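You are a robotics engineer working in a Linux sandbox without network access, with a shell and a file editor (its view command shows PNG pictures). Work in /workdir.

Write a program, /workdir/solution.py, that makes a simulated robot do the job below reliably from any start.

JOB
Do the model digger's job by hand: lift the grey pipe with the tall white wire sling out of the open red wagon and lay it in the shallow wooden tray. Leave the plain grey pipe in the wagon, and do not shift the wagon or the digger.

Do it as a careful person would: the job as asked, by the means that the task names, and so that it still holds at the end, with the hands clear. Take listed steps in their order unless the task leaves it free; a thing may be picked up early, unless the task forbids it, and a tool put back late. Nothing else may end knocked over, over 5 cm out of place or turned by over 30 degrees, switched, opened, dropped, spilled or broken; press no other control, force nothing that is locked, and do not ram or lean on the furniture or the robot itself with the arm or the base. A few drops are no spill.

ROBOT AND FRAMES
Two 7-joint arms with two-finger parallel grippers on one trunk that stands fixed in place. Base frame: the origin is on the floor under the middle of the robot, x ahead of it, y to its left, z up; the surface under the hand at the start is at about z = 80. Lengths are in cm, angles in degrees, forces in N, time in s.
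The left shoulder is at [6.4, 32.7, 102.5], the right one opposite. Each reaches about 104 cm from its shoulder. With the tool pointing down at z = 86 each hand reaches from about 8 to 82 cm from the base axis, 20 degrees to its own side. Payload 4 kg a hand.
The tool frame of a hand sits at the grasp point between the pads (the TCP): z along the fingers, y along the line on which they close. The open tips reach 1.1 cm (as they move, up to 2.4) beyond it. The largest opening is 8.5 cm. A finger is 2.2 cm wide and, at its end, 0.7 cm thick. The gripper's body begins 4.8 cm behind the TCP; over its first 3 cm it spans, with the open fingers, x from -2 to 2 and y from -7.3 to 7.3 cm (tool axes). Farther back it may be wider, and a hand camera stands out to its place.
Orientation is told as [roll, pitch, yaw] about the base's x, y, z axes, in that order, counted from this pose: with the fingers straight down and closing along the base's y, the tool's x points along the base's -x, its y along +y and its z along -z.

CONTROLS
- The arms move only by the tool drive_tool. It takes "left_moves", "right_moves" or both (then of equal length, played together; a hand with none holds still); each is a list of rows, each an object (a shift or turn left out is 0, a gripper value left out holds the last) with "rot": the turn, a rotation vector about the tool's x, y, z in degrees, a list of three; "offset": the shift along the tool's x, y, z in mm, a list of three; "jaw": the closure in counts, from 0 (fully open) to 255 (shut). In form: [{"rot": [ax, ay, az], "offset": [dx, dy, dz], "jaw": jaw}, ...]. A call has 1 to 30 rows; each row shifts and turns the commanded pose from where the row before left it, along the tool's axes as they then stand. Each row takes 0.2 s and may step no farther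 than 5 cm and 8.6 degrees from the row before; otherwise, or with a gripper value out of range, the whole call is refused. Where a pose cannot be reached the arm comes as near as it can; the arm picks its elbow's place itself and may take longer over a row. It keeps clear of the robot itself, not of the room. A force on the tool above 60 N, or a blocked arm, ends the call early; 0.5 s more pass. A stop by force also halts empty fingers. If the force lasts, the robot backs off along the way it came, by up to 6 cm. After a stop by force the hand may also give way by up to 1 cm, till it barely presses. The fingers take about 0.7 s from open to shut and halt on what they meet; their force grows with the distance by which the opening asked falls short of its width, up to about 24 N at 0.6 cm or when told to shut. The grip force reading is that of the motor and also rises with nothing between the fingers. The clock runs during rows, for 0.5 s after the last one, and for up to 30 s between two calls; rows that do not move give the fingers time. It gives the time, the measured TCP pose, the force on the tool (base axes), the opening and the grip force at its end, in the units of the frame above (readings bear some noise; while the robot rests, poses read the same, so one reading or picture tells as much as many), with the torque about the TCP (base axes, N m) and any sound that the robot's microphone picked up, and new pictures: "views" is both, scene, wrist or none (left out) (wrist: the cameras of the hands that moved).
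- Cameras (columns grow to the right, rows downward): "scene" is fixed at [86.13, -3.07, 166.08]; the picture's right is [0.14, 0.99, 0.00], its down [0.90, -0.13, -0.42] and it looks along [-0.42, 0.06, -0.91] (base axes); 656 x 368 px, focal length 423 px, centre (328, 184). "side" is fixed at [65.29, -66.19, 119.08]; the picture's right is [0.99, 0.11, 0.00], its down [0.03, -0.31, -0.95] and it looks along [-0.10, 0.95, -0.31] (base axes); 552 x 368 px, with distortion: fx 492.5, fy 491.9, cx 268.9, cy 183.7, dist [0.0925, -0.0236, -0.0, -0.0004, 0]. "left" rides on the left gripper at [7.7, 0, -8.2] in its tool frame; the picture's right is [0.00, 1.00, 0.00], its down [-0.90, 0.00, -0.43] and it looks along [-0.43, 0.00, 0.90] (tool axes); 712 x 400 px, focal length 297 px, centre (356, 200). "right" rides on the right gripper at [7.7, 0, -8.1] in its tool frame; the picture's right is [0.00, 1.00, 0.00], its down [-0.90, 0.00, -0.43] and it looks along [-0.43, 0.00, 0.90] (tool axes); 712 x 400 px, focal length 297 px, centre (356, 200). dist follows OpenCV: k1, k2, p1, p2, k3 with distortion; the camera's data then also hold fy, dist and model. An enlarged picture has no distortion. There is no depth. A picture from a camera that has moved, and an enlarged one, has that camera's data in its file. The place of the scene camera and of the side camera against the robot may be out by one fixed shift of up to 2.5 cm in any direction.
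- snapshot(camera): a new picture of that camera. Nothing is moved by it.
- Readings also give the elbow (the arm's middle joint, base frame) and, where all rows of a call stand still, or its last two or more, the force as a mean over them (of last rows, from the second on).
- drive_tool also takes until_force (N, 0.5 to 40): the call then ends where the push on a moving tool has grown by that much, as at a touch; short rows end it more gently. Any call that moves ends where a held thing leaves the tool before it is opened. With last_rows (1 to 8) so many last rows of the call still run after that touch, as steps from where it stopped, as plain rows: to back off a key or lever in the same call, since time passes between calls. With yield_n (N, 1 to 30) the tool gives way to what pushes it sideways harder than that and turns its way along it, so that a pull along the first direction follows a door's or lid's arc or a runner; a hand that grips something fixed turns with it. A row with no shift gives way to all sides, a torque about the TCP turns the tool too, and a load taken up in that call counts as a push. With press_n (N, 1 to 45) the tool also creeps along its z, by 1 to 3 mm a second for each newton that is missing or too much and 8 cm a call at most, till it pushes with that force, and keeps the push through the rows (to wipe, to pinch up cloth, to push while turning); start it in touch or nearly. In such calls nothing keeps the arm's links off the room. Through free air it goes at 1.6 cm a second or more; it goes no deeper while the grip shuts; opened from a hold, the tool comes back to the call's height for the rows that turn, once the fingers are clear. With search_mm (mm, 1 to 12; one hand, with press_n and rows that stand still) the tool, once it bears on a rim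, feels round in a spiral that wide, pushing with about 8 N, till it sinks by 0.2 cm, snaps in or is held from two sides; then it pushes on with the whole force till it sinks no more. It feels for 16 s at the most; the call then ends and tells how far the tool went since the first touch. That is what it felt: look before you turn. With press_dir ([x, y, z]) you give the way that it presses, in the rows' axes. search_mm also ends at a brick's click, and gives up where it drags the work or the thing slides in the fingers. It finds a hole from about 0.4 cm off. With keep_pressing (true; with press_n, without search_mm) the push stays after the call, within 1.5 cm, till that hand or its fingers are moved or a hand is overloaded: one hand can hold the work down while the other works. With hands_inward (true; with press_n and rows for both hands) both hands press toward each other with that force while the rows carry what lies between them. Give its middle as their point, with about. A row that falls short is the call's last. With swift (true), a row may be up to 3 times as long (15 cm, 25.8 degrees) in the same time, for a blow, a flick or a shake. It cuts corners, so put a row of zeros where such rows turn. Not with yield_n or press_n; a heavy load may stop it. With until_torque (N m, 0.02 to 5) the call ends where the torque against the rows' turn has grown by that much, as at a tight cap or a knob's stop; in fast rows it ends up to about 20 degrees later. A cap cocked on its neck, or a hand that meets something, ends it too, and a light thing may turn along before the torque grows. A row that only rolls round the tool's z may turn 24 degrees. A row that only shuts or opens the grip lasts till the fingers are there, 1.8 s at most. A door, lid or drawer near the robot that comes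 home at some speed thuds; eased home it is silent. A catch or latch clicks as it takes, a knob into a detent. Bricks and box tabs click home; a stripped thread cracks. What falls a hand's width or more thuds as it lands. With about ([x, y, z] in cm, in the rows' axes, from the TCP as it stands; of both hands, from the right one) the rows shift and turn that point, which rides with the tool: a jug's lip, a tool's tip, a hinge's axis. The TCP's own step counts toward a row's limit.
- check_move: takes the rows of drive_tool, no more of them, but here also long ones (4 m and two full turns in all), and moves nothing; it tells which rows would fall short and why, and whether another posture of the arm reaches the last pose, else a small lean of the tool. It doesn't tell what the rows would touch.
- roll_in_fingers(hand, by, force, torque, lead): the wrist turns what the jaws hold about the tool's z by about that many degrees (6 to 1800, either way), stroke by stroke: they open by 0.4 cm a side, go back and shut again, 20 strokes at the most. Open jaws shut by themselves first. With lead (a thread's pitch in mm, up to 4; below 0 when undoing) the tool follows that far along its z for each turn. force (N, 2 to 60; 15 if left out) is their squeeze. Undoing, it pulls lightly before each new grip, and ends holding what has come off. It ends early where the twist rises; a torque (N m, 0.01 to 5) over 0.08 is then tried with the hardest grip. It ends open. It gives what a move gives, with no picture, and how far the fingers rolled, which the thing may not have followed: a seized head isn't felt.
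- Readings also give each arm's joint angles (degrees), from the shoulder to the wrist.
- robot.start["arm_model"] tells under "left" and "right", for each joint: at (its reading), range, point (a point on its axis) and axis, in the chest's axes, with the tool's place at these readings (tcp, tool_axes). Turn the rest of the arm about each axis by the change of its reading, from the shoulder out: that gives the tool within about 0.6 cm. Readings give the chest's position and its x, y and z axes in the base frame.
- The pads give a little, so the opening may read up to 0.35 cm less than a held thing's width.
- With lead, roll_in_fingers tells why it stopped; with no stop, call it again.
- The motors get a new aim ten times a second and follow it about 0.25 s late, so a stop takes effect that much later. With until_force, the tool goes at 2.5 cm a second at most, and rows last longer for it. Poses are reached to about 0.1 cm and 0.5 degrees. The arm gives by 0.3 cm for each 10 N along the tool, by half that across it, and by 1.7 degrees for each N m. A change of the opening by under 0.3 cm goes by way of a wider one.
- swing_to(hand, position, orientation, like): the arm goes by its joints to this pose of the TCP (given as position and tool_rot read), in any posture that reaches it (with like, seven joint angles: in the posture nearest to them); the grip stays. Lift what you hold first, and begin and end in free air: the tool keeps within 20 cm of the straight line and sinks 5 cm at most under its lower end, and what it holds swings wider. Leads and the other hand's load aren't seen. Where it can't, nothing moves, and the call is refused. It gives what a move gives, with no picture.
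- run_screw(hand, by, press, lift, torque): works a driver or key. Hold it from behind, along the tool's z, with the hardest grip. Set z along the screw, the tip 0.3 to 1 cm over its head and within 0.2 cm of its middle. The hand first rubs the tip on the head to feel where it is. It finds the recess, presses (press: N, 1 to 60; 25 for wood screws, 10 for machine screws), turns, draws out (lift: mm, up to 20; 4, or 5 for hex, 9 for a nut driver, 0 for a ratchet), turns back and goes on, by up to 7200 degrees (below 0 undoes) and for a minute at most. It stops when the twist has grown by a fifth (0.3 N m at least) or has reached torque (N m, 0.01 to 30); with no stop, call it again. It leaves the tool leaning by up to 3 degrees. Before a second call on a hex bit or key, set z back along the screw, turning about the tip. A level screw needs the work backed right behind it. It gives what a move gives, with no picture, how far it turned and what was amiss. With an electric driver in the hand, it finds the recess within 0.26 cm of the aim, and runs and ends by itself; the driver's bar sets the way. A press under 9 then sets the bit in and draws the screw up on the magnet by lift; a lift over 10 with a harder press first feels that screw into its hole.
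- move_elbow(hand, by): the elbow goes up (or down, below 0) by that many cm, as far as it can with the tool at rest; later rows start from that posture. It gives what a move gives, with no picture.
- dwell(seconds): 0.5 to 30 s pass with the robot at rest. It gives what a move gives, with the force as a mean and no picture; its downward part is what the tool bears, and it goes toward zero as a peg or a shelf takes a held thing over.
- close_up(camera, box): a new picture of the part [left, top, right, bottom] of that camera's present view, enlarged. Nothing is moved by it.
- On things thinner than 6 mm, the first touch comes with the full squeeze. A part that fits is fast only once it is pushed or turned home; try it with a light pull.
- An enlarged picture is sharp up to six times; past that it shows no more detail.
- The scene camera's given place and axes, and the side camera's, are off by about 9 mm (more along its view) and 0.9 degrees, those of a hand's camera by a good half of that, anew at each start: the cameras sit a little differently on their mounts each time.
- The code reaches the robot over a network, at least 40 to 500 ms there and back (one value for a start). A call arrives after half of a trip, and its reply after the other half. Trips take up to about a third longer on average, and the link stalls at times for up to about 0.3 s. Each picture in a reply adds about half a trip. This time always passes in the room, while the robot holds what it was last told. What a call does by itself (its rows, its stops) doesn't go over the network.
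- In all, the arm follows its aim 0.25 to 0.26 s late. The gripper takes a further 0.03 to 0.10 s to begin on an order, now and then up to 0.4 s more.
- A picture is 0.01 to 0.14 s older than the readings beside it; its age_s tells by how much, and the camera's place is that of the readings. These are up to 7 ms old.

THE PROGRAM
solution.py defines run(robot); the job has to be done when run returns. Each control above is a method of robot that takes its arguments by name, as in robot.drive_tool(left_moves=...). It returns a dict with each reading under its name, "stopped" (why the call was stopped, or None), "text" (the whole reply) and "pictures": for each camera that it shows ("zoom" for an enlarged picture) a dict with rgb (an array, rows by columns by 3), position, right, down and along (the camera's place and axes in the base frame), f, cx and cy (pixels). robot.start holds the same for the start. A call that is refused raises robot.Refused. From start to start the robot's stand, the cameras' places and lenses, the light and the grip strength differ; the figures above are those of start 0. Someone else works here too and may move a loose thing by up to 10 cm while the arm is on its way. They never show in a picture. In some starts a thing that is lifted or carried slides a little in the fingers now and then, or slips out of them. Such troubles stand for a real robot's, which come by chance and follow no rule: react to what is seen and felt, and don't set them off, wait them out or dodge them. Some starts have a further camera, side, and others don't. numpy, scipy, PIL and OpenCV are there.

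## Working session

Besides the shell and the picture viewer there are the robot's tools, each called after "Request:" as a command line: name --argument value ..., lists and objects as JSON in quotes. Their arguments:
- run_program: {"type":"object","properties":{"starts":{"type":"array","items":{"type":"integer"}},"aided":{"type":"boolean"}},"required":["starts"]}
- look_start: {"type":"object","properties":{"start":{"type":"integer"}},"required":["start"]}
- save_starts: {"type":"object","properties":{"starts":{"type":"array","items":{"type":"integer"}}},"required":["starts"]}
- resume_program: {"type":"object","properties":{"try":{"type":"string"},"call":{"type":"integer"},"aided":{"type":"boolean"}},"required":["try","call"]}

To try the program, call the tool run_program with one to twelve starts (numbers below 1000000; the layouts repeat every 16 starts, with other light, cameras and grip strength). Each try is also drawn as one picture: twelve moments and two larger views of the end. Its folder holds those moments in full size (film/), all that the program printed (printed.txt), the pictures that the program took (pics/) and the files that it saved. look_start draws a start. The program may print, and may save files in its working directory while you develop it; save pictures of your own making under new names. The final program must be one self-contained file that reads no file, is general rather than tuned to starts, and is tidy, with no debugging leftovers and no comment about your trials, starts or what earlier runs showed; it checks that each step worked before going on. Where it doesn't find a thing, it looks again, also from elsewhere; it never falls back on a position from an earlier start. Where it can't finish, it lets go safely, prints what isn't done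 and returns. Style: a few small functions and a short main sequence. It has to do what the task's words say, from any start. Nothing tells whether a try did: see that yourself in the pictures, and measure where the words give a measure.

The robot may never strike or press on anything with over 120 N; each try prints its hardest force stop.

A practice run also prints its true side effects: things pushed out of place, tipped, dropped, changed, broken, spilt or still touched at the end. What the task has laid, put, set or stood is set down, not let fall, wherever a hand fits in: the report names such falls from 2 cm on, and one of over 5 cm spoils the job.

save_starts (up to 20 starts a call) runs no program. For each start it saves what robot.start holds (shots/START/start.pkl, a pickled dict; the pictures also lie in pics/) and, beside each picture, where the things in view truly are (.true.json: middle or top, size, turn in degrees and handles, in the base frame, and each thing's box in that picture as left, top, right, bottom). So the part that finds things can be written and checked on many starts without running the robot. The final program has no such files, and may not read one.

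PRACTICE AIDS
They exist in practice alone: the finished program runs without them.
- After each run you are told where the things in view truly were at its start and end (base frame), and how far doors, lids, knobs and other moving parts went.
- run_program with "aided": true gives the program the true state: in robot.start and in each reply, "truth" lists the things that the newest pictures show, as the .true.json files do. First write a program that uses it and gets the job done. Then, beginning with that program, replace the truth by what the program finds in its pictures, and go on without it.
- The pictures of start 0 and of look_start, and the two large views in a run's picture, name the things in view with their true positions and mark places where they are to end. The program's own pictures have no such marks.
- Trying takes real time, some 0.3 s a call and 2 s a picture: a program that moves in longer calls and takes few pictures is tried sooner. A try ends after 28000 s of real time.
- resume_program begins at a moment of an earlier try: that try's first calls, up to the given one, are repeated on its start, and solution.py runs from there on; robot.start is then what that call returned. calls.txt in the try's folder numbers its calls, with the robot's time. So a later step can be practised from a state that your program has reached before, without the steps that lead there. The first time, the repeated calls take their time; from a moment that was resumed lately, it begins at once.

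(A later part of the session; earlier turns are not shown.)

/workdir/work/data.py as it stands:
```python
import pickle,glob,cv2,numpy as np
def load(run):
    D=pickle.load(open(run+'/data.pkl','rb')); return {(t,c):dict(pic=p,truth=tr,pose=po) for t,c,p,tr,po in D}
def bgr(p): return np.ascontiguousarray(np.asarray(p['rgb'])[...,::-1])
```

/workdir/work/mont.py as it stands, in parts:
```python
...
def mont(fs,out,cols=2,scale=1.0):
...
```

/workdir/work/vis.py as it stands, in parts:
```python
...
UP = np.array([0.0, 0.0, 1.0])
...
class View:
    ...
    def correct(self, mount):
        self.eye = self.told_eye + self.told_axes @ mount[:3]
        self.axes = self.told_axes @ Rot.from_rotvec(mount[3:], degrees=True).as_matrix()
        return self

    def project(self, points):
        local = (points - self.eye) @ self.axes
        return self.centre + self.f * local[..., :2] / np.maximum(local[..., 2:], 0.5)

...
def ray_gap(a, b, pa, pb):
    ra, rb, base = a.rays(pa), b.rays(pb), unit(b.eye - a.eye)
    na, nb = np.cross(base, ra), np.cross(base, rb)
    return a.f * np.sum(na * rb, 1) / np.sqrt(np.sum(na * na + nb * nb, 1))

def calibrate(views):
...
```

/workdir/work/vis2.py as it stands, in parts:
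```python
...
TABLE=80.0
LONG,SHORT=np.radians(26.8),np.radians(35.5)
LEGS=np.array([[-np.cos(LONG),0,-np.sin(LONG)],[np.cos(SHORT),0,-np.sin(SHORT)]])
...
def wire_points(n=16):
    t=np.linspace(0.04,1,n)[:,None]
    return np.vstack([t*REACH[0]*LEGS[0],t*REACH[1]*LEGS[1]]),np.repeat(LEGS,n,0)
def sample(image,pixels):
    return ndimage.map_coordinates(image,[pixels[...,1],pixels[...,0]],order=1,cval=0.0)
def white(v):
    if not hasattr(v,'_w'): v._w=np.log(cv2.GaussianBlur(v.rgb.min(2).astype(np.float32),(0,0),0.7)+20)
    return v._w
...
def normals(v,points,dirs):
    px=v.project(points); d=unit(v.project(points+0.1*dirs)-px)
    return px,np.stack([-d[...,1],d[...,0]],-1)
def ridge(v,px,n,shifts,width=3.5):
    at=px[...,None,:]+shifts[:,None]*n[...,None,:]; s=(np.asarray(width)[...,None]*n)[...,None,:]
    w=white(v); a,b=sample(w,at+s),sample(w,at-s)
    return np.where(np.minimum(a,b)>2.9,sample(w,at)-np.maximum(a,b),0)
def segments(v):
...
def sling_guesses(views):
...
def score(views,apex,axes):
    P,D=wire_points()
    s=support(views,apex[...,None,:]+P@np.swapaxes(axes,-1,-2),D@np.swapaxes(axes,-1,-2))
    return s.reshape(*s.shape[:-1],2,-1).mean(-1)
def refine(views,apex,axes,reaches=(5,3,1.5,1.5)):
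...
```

```bash
cd /workdir && sed -i 's/np.radians(26.8),np.radians(35.5)/np.radians(25.9),np.radians(36.4)/' work/vis2.py && cat > work/t3.py <<'EOF'
import sys,time; sys.path.insert(0,'work')
from data import *; import vis; from vis2 import *; from mont import mont
np.set_printoptions(precision=2,suppress=True,linewidth=200)
def draw(v,a,R,col=(0,255,0),im=None):
    im=bgr({'rgb':v.rgb}).copy() if im is None else im
    for p in v.project(a+wire_points(10)[0]@R.T): cv2.circle(im,tuple(int(x) for x in np.clip(np.round(p),-1e4,1e4)),2,col,1)
    return im
if __name__=='__main__':
  ims=[]
  for run in ['runs/013_start7']:
    D=load(run)
    ks=[('start','right'),('v0','right'),('v1','right'),('v2','right'),('v3','right'),('start','left'),('l1','left'),('l2','left')]
    V=[View(k[1],D[k]['pic']) for k in ks]
    m,pairs,r=calibrate(V); W=V[1:5]
    A,R=sling_guesses(W); s=score(W,A,R).mean((0,2)); b=s.argmax()
    far=np.linalg.norm(A-A[b],axis=1)>2; o=np.argmax(s*far); print(A[o],Rot.from_matrix(R[o]).as_euler('xyz',degrees=True))
    ims.append(draw(W[0],A[o],R[o])); ims.append(draw(W[2],A[o],R[o]))
    for k in [('near','right'),('near','left'),('down','right'),('end','right'),('final','right'),('final','left')]: ims.append(bgr(D[k]['pic']))
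  mont(ims,'work/m.png',2,1.0)
EOF
python work/t3.py
```

```text
[78.75  0.08 86.35] [-43.6    0.98  89.08]
```

View /workdir/work/m.png

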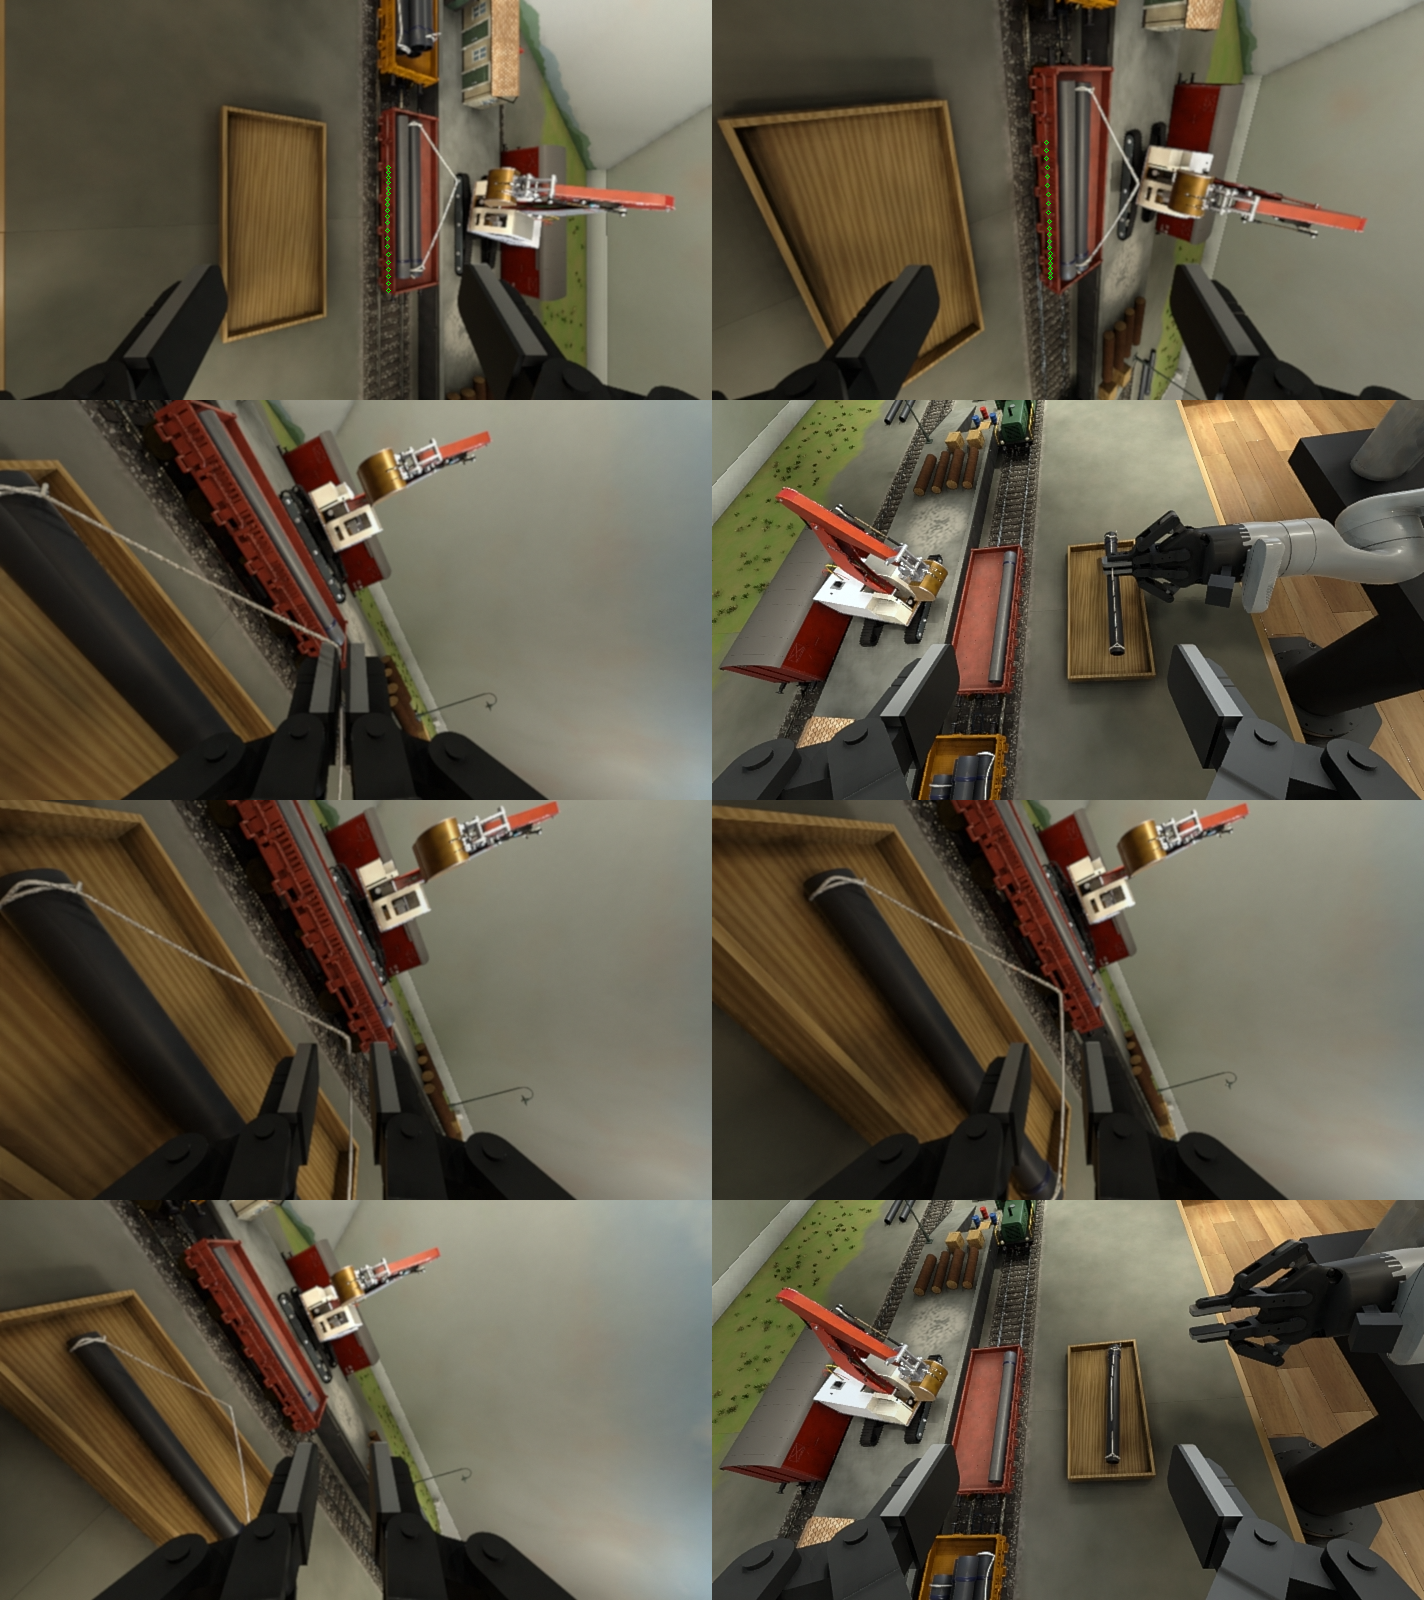

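```bash
cd /workdir && cat > work/vis3.py <<'EOF'
from vis2 import *
TRAY=np.array([25.0,12.4,2.0]); WAGON=np.array([28.5,9.5,6.0])
def heading(yaw): return Rot.from_euler('z',yaw,degrees=True).as_matrix()
def tint(v,a,b):
    c=cv2.GaussianBlur(v.rgb.astype(np.float32),(0,0),0.6)
    return np.clip((c[...,a]-c[...,b])/(c[...,a]+c[...,b]+12),0,0.4)
def wood(v): return np.minimum(tint(v,1,2),4*tint(v,0,1))
def red(v): return np.clip(tint(v,0,1)-tint(v,1,2),0,None)
def plan(step,z,x=(35,105),y=(-45,45)):
    return np.stack(np.broadcast_arrays(np.arange(*x,step)[:,None],np.arange(*y,step)[None,:],z),-1)
def seen(v,px): return sample(np.ones(v.rgb.shape[:2],np.float32),px)
def find_box(views,colour,size):
    grid=plan(0.5,TABLE+size[2]-0.5); px=[v.project(grid) for v in views]
    m=sum(sample(colour(v),p) for v,p in zip(views,px))/np.maximum(sum(seen(v,p) for v,p in zip(views,px)),1)
    around=plan(0.5,0,(-18,18.1),(-18,18.1)); best=(-1,)
    for yaw in range(0,180,4):
        out=(np.abs(around@heading(yaw))-size/2)[...,:2].max(-1)
        inside,band=out<0,(out>0.7)&(out<3)
        s=cv2.filter2D(m,-1,inside/inside.sum()-band/band.sum(),borderType=cv2.BORDER_CONSTANT)
        if s.max()>best[0]: best=(s.max(),grid.reshape(-1,3)[s.argmax()],yaw)
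    return best
def tray_outline(eye,centre,yaw):
    """points on the tray's outline as seen from eye, (4,n,3) in the tray's frame"""
    local=(eye-centre)@heading(yaw); t=np.linspace(-0.9,0.9,24)[:,None]; pts=[];dirs=[];outs=[]
    for k,sg in itertools.product((0,1),(-1,1)):
        out,along=sg*np.eye(3)[k],np.eye(3)[1-k]
        z=0 if local@out>TRAY[k]/2 else TRAY[2]
        pts.append(out*TRAY/2+t*along*TRAY/2+z*UP); dirs.append(along+0*t); outs.append(out+0*t)
    return np.array(pts),np.array(dirs),np.array(outs)
def fit_tray(views,centre,yaw,level=1.0):
    maps=[wood(v) for v in views]
    for reach in (1.2,0.6,0.3,0.3):
        obs=[]
        for v,m in zip(views,maps):
            P,D,O=tray_outline(v.eye,centre,yaw); H=heading(yaw)
            px,n=normals(v,centre+P@H.T,D@H.T); n*=np.sign(np.sum(n*(v.project(centre+(P+0.1*O)@H.T)-px),-1))[...,None]
            scale=v.f/np.linalg.norm(centre-v.eye); sh=np.linspace(-reach,reach,41)*scale
            at=px[...,None,:]+sh[:,None]*n[...,None,:]; nn=n[...,None,:]
            step=sum(sample(m,at-k*nn)-sample(m,at+k*nn) for k in (1,2,3))/3
            k=step.argmax(-1); edge=px+sh[k][...,None]*n
            lit=sample(v.rgb[...,1].astype(np.float32),edge+4*n)>30
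            obs.append((P,edge,n/scale,np.clip(step.max(-1)/0.05-0.6,0,1)*lit*(k>0)*(k<40)))
        def gaps(x): return np.array([np.sum((v.project(centre+x[:3]+P@heading(yaw+5*x[3]).T)-e)*n,-1) for v,(P,e,n,w) in zip(views,obs)])
        W=np.array([o[3] for o in obs])
        x=least_squares(lambda x:np.append(W*gaps(x),x*[0.05,0.05,level,0.05]),np.zeros(4),loss='cauchy',f_scale=reach/4).x
        good=(W>0.5)&(np.abs(gaps(x))<0.2)
        centre,yaw=centre+x[:3],yaw+5*x[3]
    return centre,yaw,good.mean(2)

def matches(views,about):
    grid=plan(0.08,about[2]-3,(about[0]-22,about[0]+18),(about[1]-32,about[1]+32))
    sift = cv2.SIFT_create(2500, contrastThreshold=0.015, enable_precise_upscale=True)
    found=[]
    for v in views:
        px=v.project(grid).astype(np.float32)
        flat=cv2.remap(cv2.cvtColor(v.rgb, cv2.COLOR_RGB2GRAY),px,None,cv2.INTER_CUBIC)
        keys,desc=sift.detectAndCompute(flat,cv2.erode((flat>0).astype(np.uint8),np.ones((15,15))))
        at=np.array([k.pt for k in keys]).reshape(-1,2)
        found.append((at,np.stack([sample(px[...,k],at) for k in (0,1)],-1),desc))
    pairs = []
    for (a, (qa,ka, da)), (b, (qb,kb, db)) in itertools.combinations(zip(views, found), 2):
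        if min(len(qa),len(qb))<20: continue
        near=(np.abs(qa[:,None]-qb[None]).max(-1)<70).astype(np.uint8)
        good = [m[0] for m in cv2.BFMatcher().knnMatch(da, db, k=2,mask=near) if len(m)==2 and m[0].distance < 0.7 * m[1].distance]
        pa = ka[[m.queryIdx for m in good]]; pb = kb[[m.trainIdx for m in good]]
        keep = np.abs(ray_gap(a, b, pa, pb)) < 25
        if keep.sum() >= 8: pairs.append((a, b, pa[keep], pb[keep]))
    return pairs
import vis
def calibrate(views,about,both=True):
    pairs = matches(views,about)+(vis.matches(views) if both else [])
    def split(x): return {"left": x[:6], "right": x[6:]}
    def residuals(x):
        for v in views: v.correct(split(x)[v.camera])
        return np.concatenate([ray_gap(*p) for p in pairs] + [0.5 * x])
    x = np.zeros(12)
    for scale in (6,3, 1.5, 0.5):
        x = least_squares(residuals, x, loss="cauchy", f_scale=scale).x
    r = residuals(x)
    return split(x), pairs, r
EOF
sed -i 's/(0,0),0.7)+20)/(0,0),0.7)+50)/; s/np.minimum(a,b)>2.9/np.minimum(a,b)>3.9/' work/vis2.py
cat > work/t4.py <<'EOF'
import sys,time,json,pickle; sys.path.insert(0,'work')
from data import *; import vis; from vis3 import *
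np.set_printoptions(precision=2,suppress=True,linewidth=200)
for i in range(16):
    S=pickle.load(open(f'shots/{i}/start.pkl','rb'))
    T=[np.array(x['top']) for x in json.load(open(f'shots/{i}/pics/000_scene.true.json'))['things'] if 'top' in x and 'tray' in x['name']][0]
    o=[]
    for cams in (['scene'],['left','right'],['scene','left','right']):
        V=[View(c,S['pictures'][c]) for c in cams]
        s,c,y=find_box(V,wood,TRAY); s2,c2,y2=find_box(V,red,WAGON)
        o.append('T %.2f %5.1f %5.1f %3d W %.2f %5.1f %5.1f %3d'%(s,*(c-T)[:2],y,s2,*(c2-T-[18.4,2.5,0])[:2],y2))
    print('%2d'%i,' | '.join(o))
EOF
python work/t4.py
cat > work/t5.py <<'EOF'
import sys,time; sys.path.insert(0,'work')
from data import *; import vis; from vis3 import *
np.set_printoptions(precision=2,suppress=True,linewidth=200)
RUNS=['runs/012_start12']+['runs/013_start%d'%i for i in (13,15,7,3,20)]
for run in RUNS:
    D=load(run)
    ks=[('start','right'),('v0','right'),('v1','right'),('v2','right'),('v3','right'),('start','left'),('l1','left'),('l2','left')]
    tr=[x for x in D['v3','right']['truth'] if 'sling' in x['name']][0]; T=np.array(tr['centre'])-[17.9,2.7,9.2]
    for both in (False,True):
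        V=[View(k[1],D[k]['pic']) for k in ks]; t=time.time()
        m,pairs,r=calibrate(V,T+[18.4,2.5,6],both)
        print(run[-8:],m['right'],m['left'],len(r),(abs(r)<1).sum(),'%.1fs'%(time.time()-t))
        W=V[1:5]
        A,R=sling_guesses(W); s=score(W,A,R).mean((0,2)); b=s.argmax()
        a,Rr,rms=refine(W,A[b],R[b]); far=np.linalg.norm(A-A[b],axis=1)>2
        c,y,g=fit_tray(W,T+[0.5,0.5,0],92)
        L=View('left',D['near','left']['pic']).correct(m['left'])
        c2,y2,g2=fit_tray([L],c+[.3,.3,0],y,100)
        print('    %.2f %.2f'%(s[b],s[far].max() if far.any() else 0),a-tr['centre'],Rot.from_matrix(Rr).as_euler('xyz',degrees=True),'L',score(V[-1:],a,Rr).mean(1),'tray',c-T,'%.1f'%y,'left',c2-T,'%.1f'%y2,g2[0])
EOF
python work/t5.py
```

```text
 0 T 0.13   0.5   1.5  92 W 0.08   1.1   0.5  88 | T 0.16  -0.5   0.0  88 W 0.05  -0.4   1.0 116 | T 0.14   0.0   0.5  88 W 0.05   0.1   0.5  92
 1 T 0.14 -25.5 -32.5  92 W 0.08  -0.9  -0.5  88 | T 0.17 -25.0  32.0  88 W 0.07  -0.4   0.5  88 | T 0.15 -25.0  32.0  88 W 0.07  -0.9  -0.5  88
 2 T 0.14  -0.5   1.0  88 W 0.10   0.1   0.0  88 | T 0.17  -0.5   0.5  92 W 0.05  -6.9   0.0  96 | T 0.16  -0.5   0.5  92 W 0.05   0.1   0.0  92
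 3 T 0.16   2.5   0.5  92 W 0.08   2.6   0.5  92 | T 0.17   0.0  -0.5  88 W 0.05  -1.4   0.5  64 | T 0.14   0.5  -0.5  88 W 0.05   2.6   1.0  92
 4 T 0.14 -25.0 -16.5  88 W 0.05   3.1   1.5  92 | T 0.17  21.0  31.5  88 W 0.07  -2.9  -2.0  92 | T 0.17  21.0  31.5  92 W 0.04   3.6  -6.5   8
 5 T 0.14   2.0   2.0  92 W 0.11   2.6   1.0  88 | T 0.17   0.0   0.0  92 W 0.05  -5.9  -1.0  92 | T 0.13   0.0   0.5  88 W 0.05   5.6   0.5  84
 6 T 0.14   0.0  -0.5  88 W 0.07  -0.9  -2.0  92 | T 0.16  -0.5   0.5  88 W 0.05  -0.4   1.5  88 | T 0.15  -0.5   0.0  88 W 0.06   0.1   0.5  88
 7 T 0.13   0.5  -0.5  92 W 0.09   1.1  -1.0  92 | T 0.16  17.0  32.0  96 W 0.05  -1.4   0.0 108 | T 0.14  -0.5   0.0  88 W 0.05  -0.4   0.0 100
 8 T 0.14   0.5  -0.5  92 W 0.09   0.6  -1.0  92 | T 0.15  21.0  32.0  96 W 0.05  -5.4   2.0  92 | T 0.13  20.5  32.0  96 W 0.05   1.1  -1.5  92
 9 T 0.13  -0.5   2.0  88 W 0.08   0.1   2.5  88 | T 0.16  -1.0   0.0  88 W 0.06  -1.4   0.5  92 | T 0.15  -1.0   0.0  88 W 0.06  -1.4   0.5  92
10 T 0.13  -0.5  -0.5  92 W 0.11  -0.4   0.5  92 | T 0.16  17.5  32.0  96 W 0.07  -5.9   1.5  88 | T 0.15  18.5  32.0  96 W 0.06  -0.4   0.5  92
11 T 0.14  -1.0   0.5  92 W 0.10   0.1  -0.5  92 | T 0.15   0.0  -0.5  92 W 0.04  -5.4   0.5  92 | T 0.14   0.0  -0.5  92 W 0.05   0.6  -0.5  92
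12 T 0.15 -25.5 -32.0  92 W 0.08  -0.4   1.0  92 | T 0.18 -25.0  32.0  88 W 0.07  -7.4  -1.0  96 | T 0.15 -25.0  32.0  88 W 0.06  -0.4   1.0  88
13 T 0.13  -0.5  -1.0  92 W 0.08   0.1  -1.5  92 | T 0.16   0.0  -1.0  88 W 0.05  -5.4   1.0  92 | T 0.15   0.0  -1.0  88 W 0.05   0.1   0.5  92
14 T 0.14   0.0   0.5  88 W 0.11   0.6   0.0  92 | T 0.15  15.5  32.5  96 W 0.04  -6.9   0.0  96 | T 0.14 -25.0  32.0  88 W 0.06   0.1   0.0  88
15 T 0.13   1.0   3.0  92 W 0.08   1.6   3.5  88 | T 0.16  -0.5  -0.5  88 W 0.05  -1.9   0.0 100 | T 0.13  -0.5   0.0  88 W 0.04  -0.9   0.5 108
_start12 [-0.46  0.43 -0.2   0.33  0.68  0.3 ] [ 0.12  0.16 -0.32 -0.15 -0.4  -0.26] 1556 863 6.4s
    0.95 0.83 [0.2  1.86 4.04] [ 1.65 -0.16 89.63] L [1.] tray [-0.02  0.09 -0.63] 90.1 left [ 0.34 -0.18 -0.63] 90.3 [0.71 1.   0.92 0.  ]
_start12 [-0.49  0.44 -0.17  0.35  0.72  0.27] [ 0.17  0.1  -0.28 -0.21 -0.44 -0.24] 1873 1075 7.6s
    0.95 0.84 [0.19 1.86 4.02] [ 1.78 -0.15 89.75] L [1.] tray [-0.01  0.08 -0.65] 90.1 left [ 0.33 -0.2  -0.65] 90.3 [0.71 1.   0.92 0.  ]
_start13 [ 0.21 -0.35  0.09 -0.11  0.2  -0.29] [ 0.08  0.21  0.32  0.79  0.89 -0.37] 1362 806 4.4s
    0.95 0.83 [0.15 2.03 4.  ] [ 1.38  0.01 89.79] L [1.] tray [-0.12  0.35 -0.57] 89.9 left [-0.35 -0.03 -0.57] 90.3 [0.71 1.   0.83 0.42]
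_start13 [ 0.26 -0.31  0.12 -0.07  0.12 -0.32] [ 0.2   0.05  0.39  0.62  0.77 -0.34] 1702 1038 5.4s
    0.96 0.81 [0.15 2.   4.  ] [ 1.31  0.13 89.45] L [1.] tray [-0.1   0.29 -0.6 ] 90.0 left [-0.36 -0.07 -0.6 ] 90.2 [0.71 1.   0.88 0.42]
_start15 [ 0.05  0.31 -0.78  0.45  0.33 -0.58] [ 0.73  0.88 -0.58 -0.13 -0.27 -0.01] 1972 1220 6.2s
    0.97 0.79 [0.09 1.96 4.04] [ 1.39 -0.3  90.29] L [1.] tray [-0.15  0.29 -0.58] 90.0 left [ 0.29 -0.05 -0.58] 90.3 [0.5  0.96 0.92 0.04]
_start15 [ 0.06  0.31 -0.77  0.43  0.32 -0.6 ] [ 0.68  0.85 -0.61 -0.15 -0.21 -0.03] 2524 1549 8.1s
    0.97 0.78 [0.09 1.96 4.04] [ 1.34 -0.27 90.27] L [1.] tray [-0.14  0.26 -0.59] 90.0 left [ 0.3  -0.06 -0.59] 90.3 [0.54 0.96 0.92 0.08]
3_start7 [ 0.37 -0.06  0.89  0.13  0.51  0.  ] [ 0.3   0.39 -0.2  -0.24 -0.07 -0.03] 1126 782 3.8s
    0.97 0.85 [0.15 1.98 4.  ] [ 1.79 -0.14 90.  ] L [1.] tray [ 0.04  0.38 -0.16] 90.8 left [ 0.37  0.1  -0.16] 90.3 [0.17 1.   0.92 0.08]
3_start7 [ 0.41 -0.06  0.88  0.12  0.46 -0.01] [ 0.26  0.35 -0.2  -0.26 -0.04 -0.07] 1675 1160 5.7s
    0.97 0.85 [0.17 1.98 4.01] [ 1.9  -0.09 89.88] L [1.] tray [ 0.04  0.37 -0.14] 90.8 left [ 0.38  0.09 -0.15] 90.3 [0.17 1.   0.92 0.17]
3_start3 [-0.21 -0.24 -0.7  -0.62 -0.06  0.34] [ 0.37 -0.29  0.88  0.41 -0.02 -0.24] 2234 1573 5.7s
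    0.97 0.72 [0.15 1.95 4.04] [ 1.64  0.18 89.32] L [1.] tray [-0.1   0.26 -0.18] 90.0 left [ 0.19  0.03 -0.18] 90.1 [0.12 0.75 0.88 0.04]
3_start3 [-0.21 -0.23 -0.7  -0.62 -0.06  0.29] [ 0.43 -0.3   0.9   0.41 -0.08 -0.26] 3034 2109 7.3s
    0.97 0.56 [0.14 1.95 4.04] [ 1.61  0.19 89.37] L [1.] tray [-0.1   0.24 -0.18] 90.0 left [ 0.17  0.01 -0.18] 90.2 [0.12 0.75 0.88 0.04]
_start20 [ 0.23 -0.41  0.58  0.34 -0.09  0.44] [ 0.44  0.31 -0.81  0.33  0.14  0.26] 1495 1011 3.9s
    0.95 0.78 [0.26 1.83 4.02] [ 1.48 -0.02 89.24] L [1.] tray [-0.    0.22 -0.5 ] 90.0 left [ 0.63  0.01 -0.5 ] 90.1 [0.75 0.96 0.96 0.17]
_start20 [ 0.22 -0.44  0.55  0.28 -0.08  0.38] [ 0.57  0.38 -0.8   0.41  0.03  0.29] 2167 1471 5.0s
    0.95 0.78 [0.25 1.85 4.02] [ 1.6  -0.02 89.46] L [1.] tray [-0.03  0.2  -0.48] 90.0 left [ 0.59  0.03 -0.48] 90.1 [0.75 0.96 0.96 0.17]
```

```bash
cd /workdir && cat > work/t6.py <<'EOF'
import sys,time; sys.path.insert(0,'work')
from data import *; import vis; from vis3 import *; from mont import mont
RUNS=['runs/012_start12']+['runs/013_start%d'%i for i in (13,15,7,3,20)]
ims=[[],[],[]]
for run in RUNS:
    D=load(run); tr=[x for x in D['v3','right']['truth'] if 'sling' in x['name']][0]; T=np.array(tr['centre'])-[17.9,2.7,9.2]
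    v=View('left',D['near','left']['pic']); u=v.project(T+[0,0,2]).astype(int)
    c=v.rgb[u[1]-80:u[1]+90,u[0]-58:u[0]+58].astype(np.float32)
    z=lambda a: cv2.resize(np.clip(a,0,255).astype(np.uint8),None,fx=2,fy=2,interpolation=cv2.INTER_CUBIC)
    ims[0].append(z(c[...,::-1])); ims[1].append(z(np.dstack([2.2*(c[...,0]-c[...,2])]*3)))
mont(ims[0]+ims[1],'work/m.png',6,1.0)
EOF
python work/t6.py
```

```text
(no output)
```

View /workdir/work/m.png

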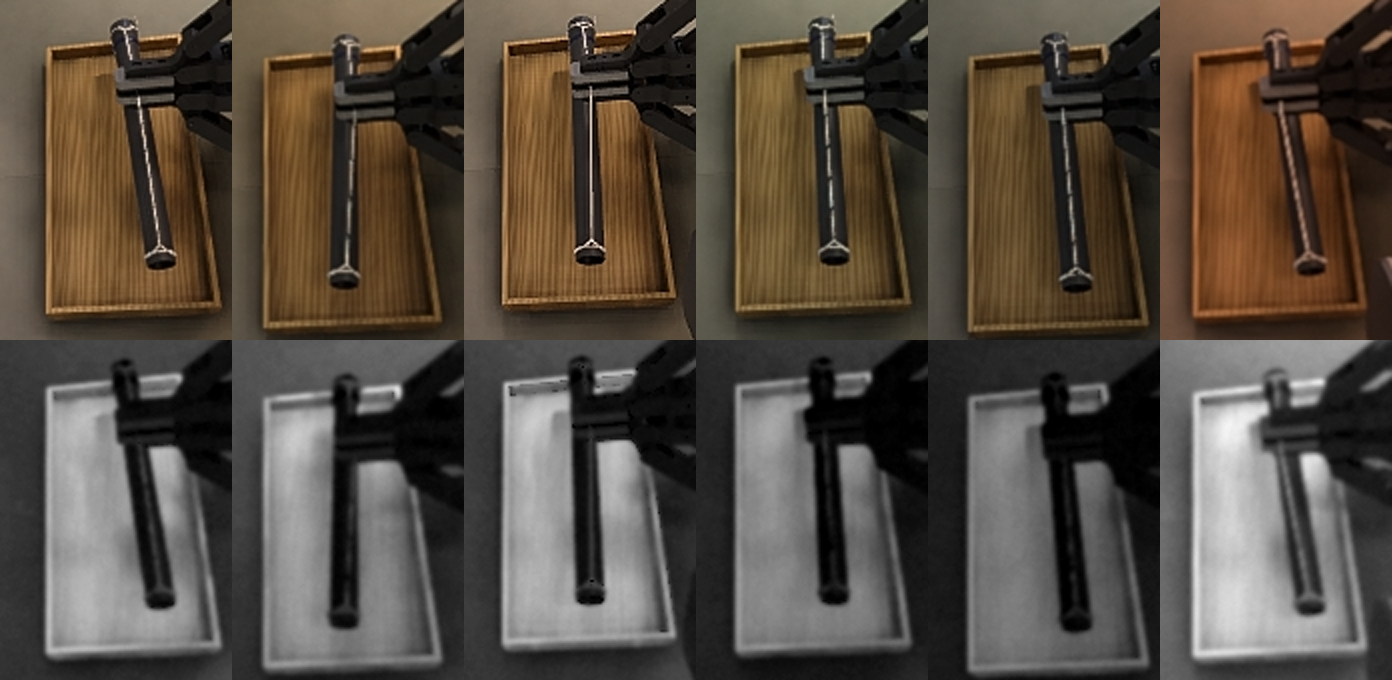

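Request:
save_starts --starts '[16,17,18,19,20,21,22,23,24,25,26,27,28,29,30,31,32,33,34,35]'

```text
shots/16: start.pkl, pics/000_scene.true.json, pics/000_right.true.json, pics/000_left.true.json, pics/000_side.true.json
shots/17: start.pkl, pics/000_scene.true.json, pics/000_right.true.json, pics/000_left.true.json, pics/000_side.true.json
shots/18: start.pkl, pics/000_scene.true.json, pics/000_right.true.json, pics/000_left.true.json, pics/000_side.true.json
shots/19: start.pkl, pics/000_scene.true.json, pics/000_right.true.json, pics/000_left.true.json, pics/000_side.true.json
shots/20: start.pkl, pics/000_scene.true.json, pics/000_right.true.json, pics/000_left.true.json, pics/000_side.true.json
shots/21: start.pkl, pics/000_scene.true.json, pics/000_right.true.json, pics/000_left.true.json, pics/000_side.true.json
shots/22: start.pkl, pics/000_scene.true.json, pics/000_right.true.json, pics/000_left.true.json, pics/000_side.true.json
shots/23: start.pkl, pics/000_scene.true.json, pics/000_right.true.json, pics/000_left.true.json, pics/000_side.true.json
shots/24: start.pkl, pics/000_scene.true.json, pics/000_right.true.json, pics/000_left.true.json, pics/000_side.true.json
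shots/25: start.pkl, pics/000_scene.true.json, pics/000_right.true.json, pics/000_left.true.json, pics/000_side.true.json
shots/26: start.pkl, pics/000_scene.true.json, pics/000_right.true.json, pics/000_left.true.json, pics/000_side.true.json
shots/27: start.pkl, pics/000_scene.true.json, pics/000_right.true.json, pics/000_left.true.json, pics/000_side.true.json
shots/28: start.pkl, pics/000_scene.true.json, pics/000_right.true.json, pics/000_left.true.json, pics/000_side.true.json
shots/29: start.pkl, pics/000_scene.true.json, pics/000_right.true.json, pics/000_left.true.json, pics/000_side.true.json
shots/30: start.pkl, pics/000_scene.true.json, pics/000_right.true.json, pics/000_left.true.json, pics/000_side.true.json
shots/31: start.pkl, pics/000_scene.true.json, pics/000_right.true.json, pics/000_left.true.json, pics/000_side.true.json
shots/32: start.pkl, pics/000_scene.true.json, pics/000_right.true.json, pics/000_left.true.json, pics/000_side.true.json
shots/33: start.pkl, pics/000_scene.true.json, pics/000_right.true.json, pics/000_left.true.json, pics/000_side.true.json
shots/34: start.pkl, pics/000_scene.true.json, pics/000_right.true.json, pics/000_left.true.json, pics/000_side.true.json
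shots/35: start.pkl, pics/000_scene.true.json, pics/000_right.true.json, pics/000_left.true.json, pics/000_side.true.json
```

```bash
cd /workdir
python - <<'EOF'
s=open('work/vis3.py').read()
a=s.index('def tint'); b=s.index('def matches')
new='''def plan(step,z,x=(25,115),y=(-50,50)):
    return np.stack(np.broadcast_arrays(np.arange(*x,step)[:,None],np.arange(*y,step)[None,:],z),-1)
def balanced(v):
    c=cv2.GaussianBlur(v.rgb.astype(np.float32),(0,0),0.6)+4
    px=c[::4,::4].reshape(-1,3); px=px[px.max(1)>55]; ratio=px/px.mean(1,keepdims=True)
    grey=np.median(ratio,0)
    for r in (0.3,0.2,0.1): 
        d=np.linalg.norm(ratio-grey,axis=1); grey=np.median(ratio[d<=max(r,np.percentile(d,10))],0)
    return c/grey
def tint(c,a,b): return (c[...,a]-c[...,b])/(c[...,a]+c[...,b]+8)
def wood(v):
    c=balanced(v); y=tint(c,0,2); r=tint(c,0,1)
    return np.clip(y/0.25,0,1)*np.clip((0.62-y)/0.1,0,1)*np.clip((0.7*y-r)/0.05,0,1)*np.clip((r+0.01)/0.04,0,1)
def red(v):
    c=balanced(v); return np.clip((tint(c,0,1)-1.5*np.maximum(tint(c,1,2),0)-0.03)/0.1,0,1)
def find_box(views,colour,size):
    grid=plan(0.5,TABLE+size[2]-0.5); px=[v.project(grid) for v in views]
    m=np.max([sample(colour(v),p) for v,p in zip(views,px)],0).astype(np.float32)
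    around=plan(0.5,0,(-18,18.1),(-18,18.1)); best=(-1,)
    def mean(mask): return cv2.filter2D(m,-1,mask/mask.sum(),borderType=cv2.BORDER_CONSTANT)
    for yaw in range(0,180,5):
        local=(around@heading(yaw))[...,:2]; out=np.concatenate([local,-local],-1)-np.tile(size[:2]/2,2)
        band=(out.max(-1)>0.7)&(out.max(-1)<3)
        s=mean(out.max(-1)<0)-0.7*np.max([mean(band&(out.argmax(-1)==k)) for k in range(4)],0)
        if s.max()>best[0]: best=(s.max(),grid.reshape(-1,3)[s.argmax()],yaw)
    return best
def rim_points():
    out=np.array([[-1,0,0],[1,0,0],[0,-1,0],[0,1,0]])[:,None]; along=np.cross(UP,out)
    return (out+np.linspace(-0.9,0.9,24)[:,None]*along)*TRAY/2+TRAY[2]*UP,along,out
def fit_tray(views,centre,yaw,level=1.0):
    maps=[balanced(v)@np.float32([1,0,-1]) for v in views]; P,D,O=rim_points()
    for reach in (1.5,0.7,0.3,0.3):
        obs=[]; H=heading(yaw)
        for v,m in zip(views,maps):
            px,n=normals(v,centre+P@H.T,D@H.T); n*=np.sign(np.sum(n*(v.project(centre+(P+0.1*O)@H.T)-px),-1))[...,None]
            scale=v.f/np.linalg.norm(centre-v.eye); sh=np.linspace(-reach,reach,41)*scale
            at=px[...,None,:]+sh[:,None]*n[...,None,:]; nn=n[...,None,:]
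            step=sum(sample(m,at-k*nn)-sample(m,at+k*nn) for k in (1,2))/2
            step*=(sample(v.rgb[...,1].astype(np.float32),at+5*nn)>25)
            k=step.argmax(-1); edge=px+sh[k][...,None]*n
            obs.append((edge,n/scale,np.clip(step.max(-1)/10-0.6,0,1)*(k>0)*(k<40)))
        def gaps(x): return np.array([np.sum((v.project(centre+x[:3]+P@heading(yaw+5*x[3]).T)-e)*n,-1) for v,(e,n,w) in zip(views,obs)])
        W=np.array([o[2] for o in obs])
        x=least_squares(lambda x:np.append(W*gaps(x),x*[0.05,0.05,level,0.05]),np.zeros(4),loss='cauchy',f_scale=reach/4).x
        good=(W>0.5)&(np.abs(gaps(x))<0.2)
        centre,yaw=centre+x[:3],yaw+5*x[3]
    return centre,yaw,good.mean(2)

'''
open('work/vis3.py','w').write(s[:a]+new+s[b:])
s=open('work/t4.py').read().replace('range(16)','range(36)').replace("(['scene'],['left','right'],['scene','left','right'])","(['scene'],)").replace("print('%2d'%i,' | '.join(o))","print('%2d'%i,' | '.join(o),end='\\n' if i%2 else '   ||  ')")
open('work/t4.py','w').write(s)
s=open('work/t5.py').read().replace("(False,True)","(True,)").replace("        print(run[-8:],m['right']","        0 and print(run[-8:],m['right']")
open('work/t5.py','w').write(s)
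EOF
python work/t4.py; python work/t5.py
```

```text
 0 T 0.83   0.0   1.5  90 W 0.43   1.1   0.5  90   ||   1 T 0.86  -1.5   1.0  90 W 0.51  -0.9   0.0  90
 2 T 0.89  -0.5   1.0  90 W 0.56   0.1   0.5  90   ||   3 T 0.91   2.5   1.0  90 W 0.45   2.6   1.5  90
 4 T 0.68   2.5   2.5  90 W 0.32   2.6   1.5  95   ||   5 T 0.88   2.0   2.0  95 W 0.54   2.6   1.5  90
 6 T 0.87   0.0  -0.5  90 W 0.36  -0.4  -2.0  90   ||   7 T 0.79   0.5  -0.5  90 W 0.55   1.1  -1.0  90
 8 T 0.90   0.5  -0.5  90 W 0.55   0.6  -1.0  90   ||   9 T 0.87  -1.0   2.0  90 W 0.45   0.1   0.5  90
10 T 0.89  -1.0  -0.5  90 W 0.56  -0.4   1.0  90   ||  11 T 0.86  -1.0   0.0  90 W 0.49   0.1  -0.5  90
12 T 0.79  -1.0   1.5  90 W 0.42   0.1   1.0  95   ||  13 T 0.83  -0.5  -1.0  90 W 0.48   0.1  -1.5  90
14 T 0.89   0.0   0.5  90 W 0.58   0.6   0.5  90   ||  15 T 0.72   1.0   3.0  90 W 0.42   1.6   2.0  90
16 T 0.82   1.0   0.0  90 W 0.51   0.6  -1.5  90   ||  17 T 0.87   0.0   0.0  90 W 0.54   0.6  -1.0  90
18 T 0.60  -1.0   0.0  90 W 0.43  -0.9  -1.0  90   ||  19 T 0.87   0.0   0.0  90 W 0.55   0.1  -1.0  90
20 T 0.89   0.5   1.0  90 W 0.50   0.6   0.0  90   ||  21 T 0.81   1.5   0.0  90 W 0.31   0.1  -1.0  95
22 T 0.85   0.5   0.5  90 W 0.53   0.6  -0.5  90   ||  23 T 0.84  -1.5  -1.5  90 W 0.44  -0.9  -2.0  90
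24 T 0.94  -1.5   0.5  90 W 0.59  -0.9   0.5  90   ||  25 T 0.89   0.0   0.0  90 W 0.54   0.1  -1.5  90
26 T 0.90   0.0  -1.5  90 W 0.46   0.6  -2.0  90   ||  27 T 0.91  -2.5  -2.0  90 W 0.56  -2.4  -2.5  90
28 T 0.90   1.0   1.5  90 W 0.55   1.1   0.5  90   ||  29 T 0.94  -3.0  -0.5  90 W 0.52  -2.4  -1.5  90
30 T 0.81  -0.5  -0.5  90 W 0.55   0.1  -2.0  90   ||  31 T 0.92  -1.0  -0.5  90 W 0.56  -0.4  -1.5  90
32 T 0.89  -0.5   1.5  90 W 0.42   0.1   0.5  90   ||  33 T 0.85  -2.5   2.5  90 W 0.51  -1.4   2.0  90
34 T 0.83   0.5  -0.5  90 W 0.54   1.6  -1.0  90   ||  35 T 0.89  -1.0   0.0  90 W 0.46  -0.9  -1.0  90
    0.95 0.84 [0.19 1.86 4.02] [ 1.78 -0.15 89.75] L [1.] tray [-0.05 -0.03 -0.  ] 90.0 left [ 0.03  0.26 -0.  ] 90.4 [0.29 1.   1.   0.5 ]
    0.96 0.81 [0.15 2.   4.  ] [ 1.31  0.13 89.45] L [1.] tray [-0.05  0.08 -0.01] 89.9 left [ 0.02  0.4  -0.01] 90.5 [0.   1.   1.   0.42]
    0.97 0.78 [0.09 1.96 4.04] [ 1.34 -0.27 90.27] L [1.] tray [-0.16  0.07  0.08] 90.0 left [-0.09  0.53  0.08] 89.9 [0.08 0.92 1.   0.54]
    0.97 0.85 [0.17 1.98 4.01] [ 1.9  -0.09 89.88] L [1.] tray [-0.01  0.06  0.04] 90.0 left [0.02 0.36 0.04] 90.3 [0.46 0.92 1.   0.58]
    0.97 0.56 [0.14 1.95 4.04] [ 1.61  0.19 89.37] L [1.] tray [-0.14 -0.02  0.11] 90.0 left [-0.05  0.32  0.11] 90.3 [0.33 0.92 1.   0.42]
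    0.95 0.78 [0.25 1.85 4.02] [ 1.6  -0.02 89.46] L [1.] tray [ 0.03 -0.03  0.05] 90.0 left [0.35 0.44 0.05] 90.3 [0.25 1.   1.   0.  ]
```

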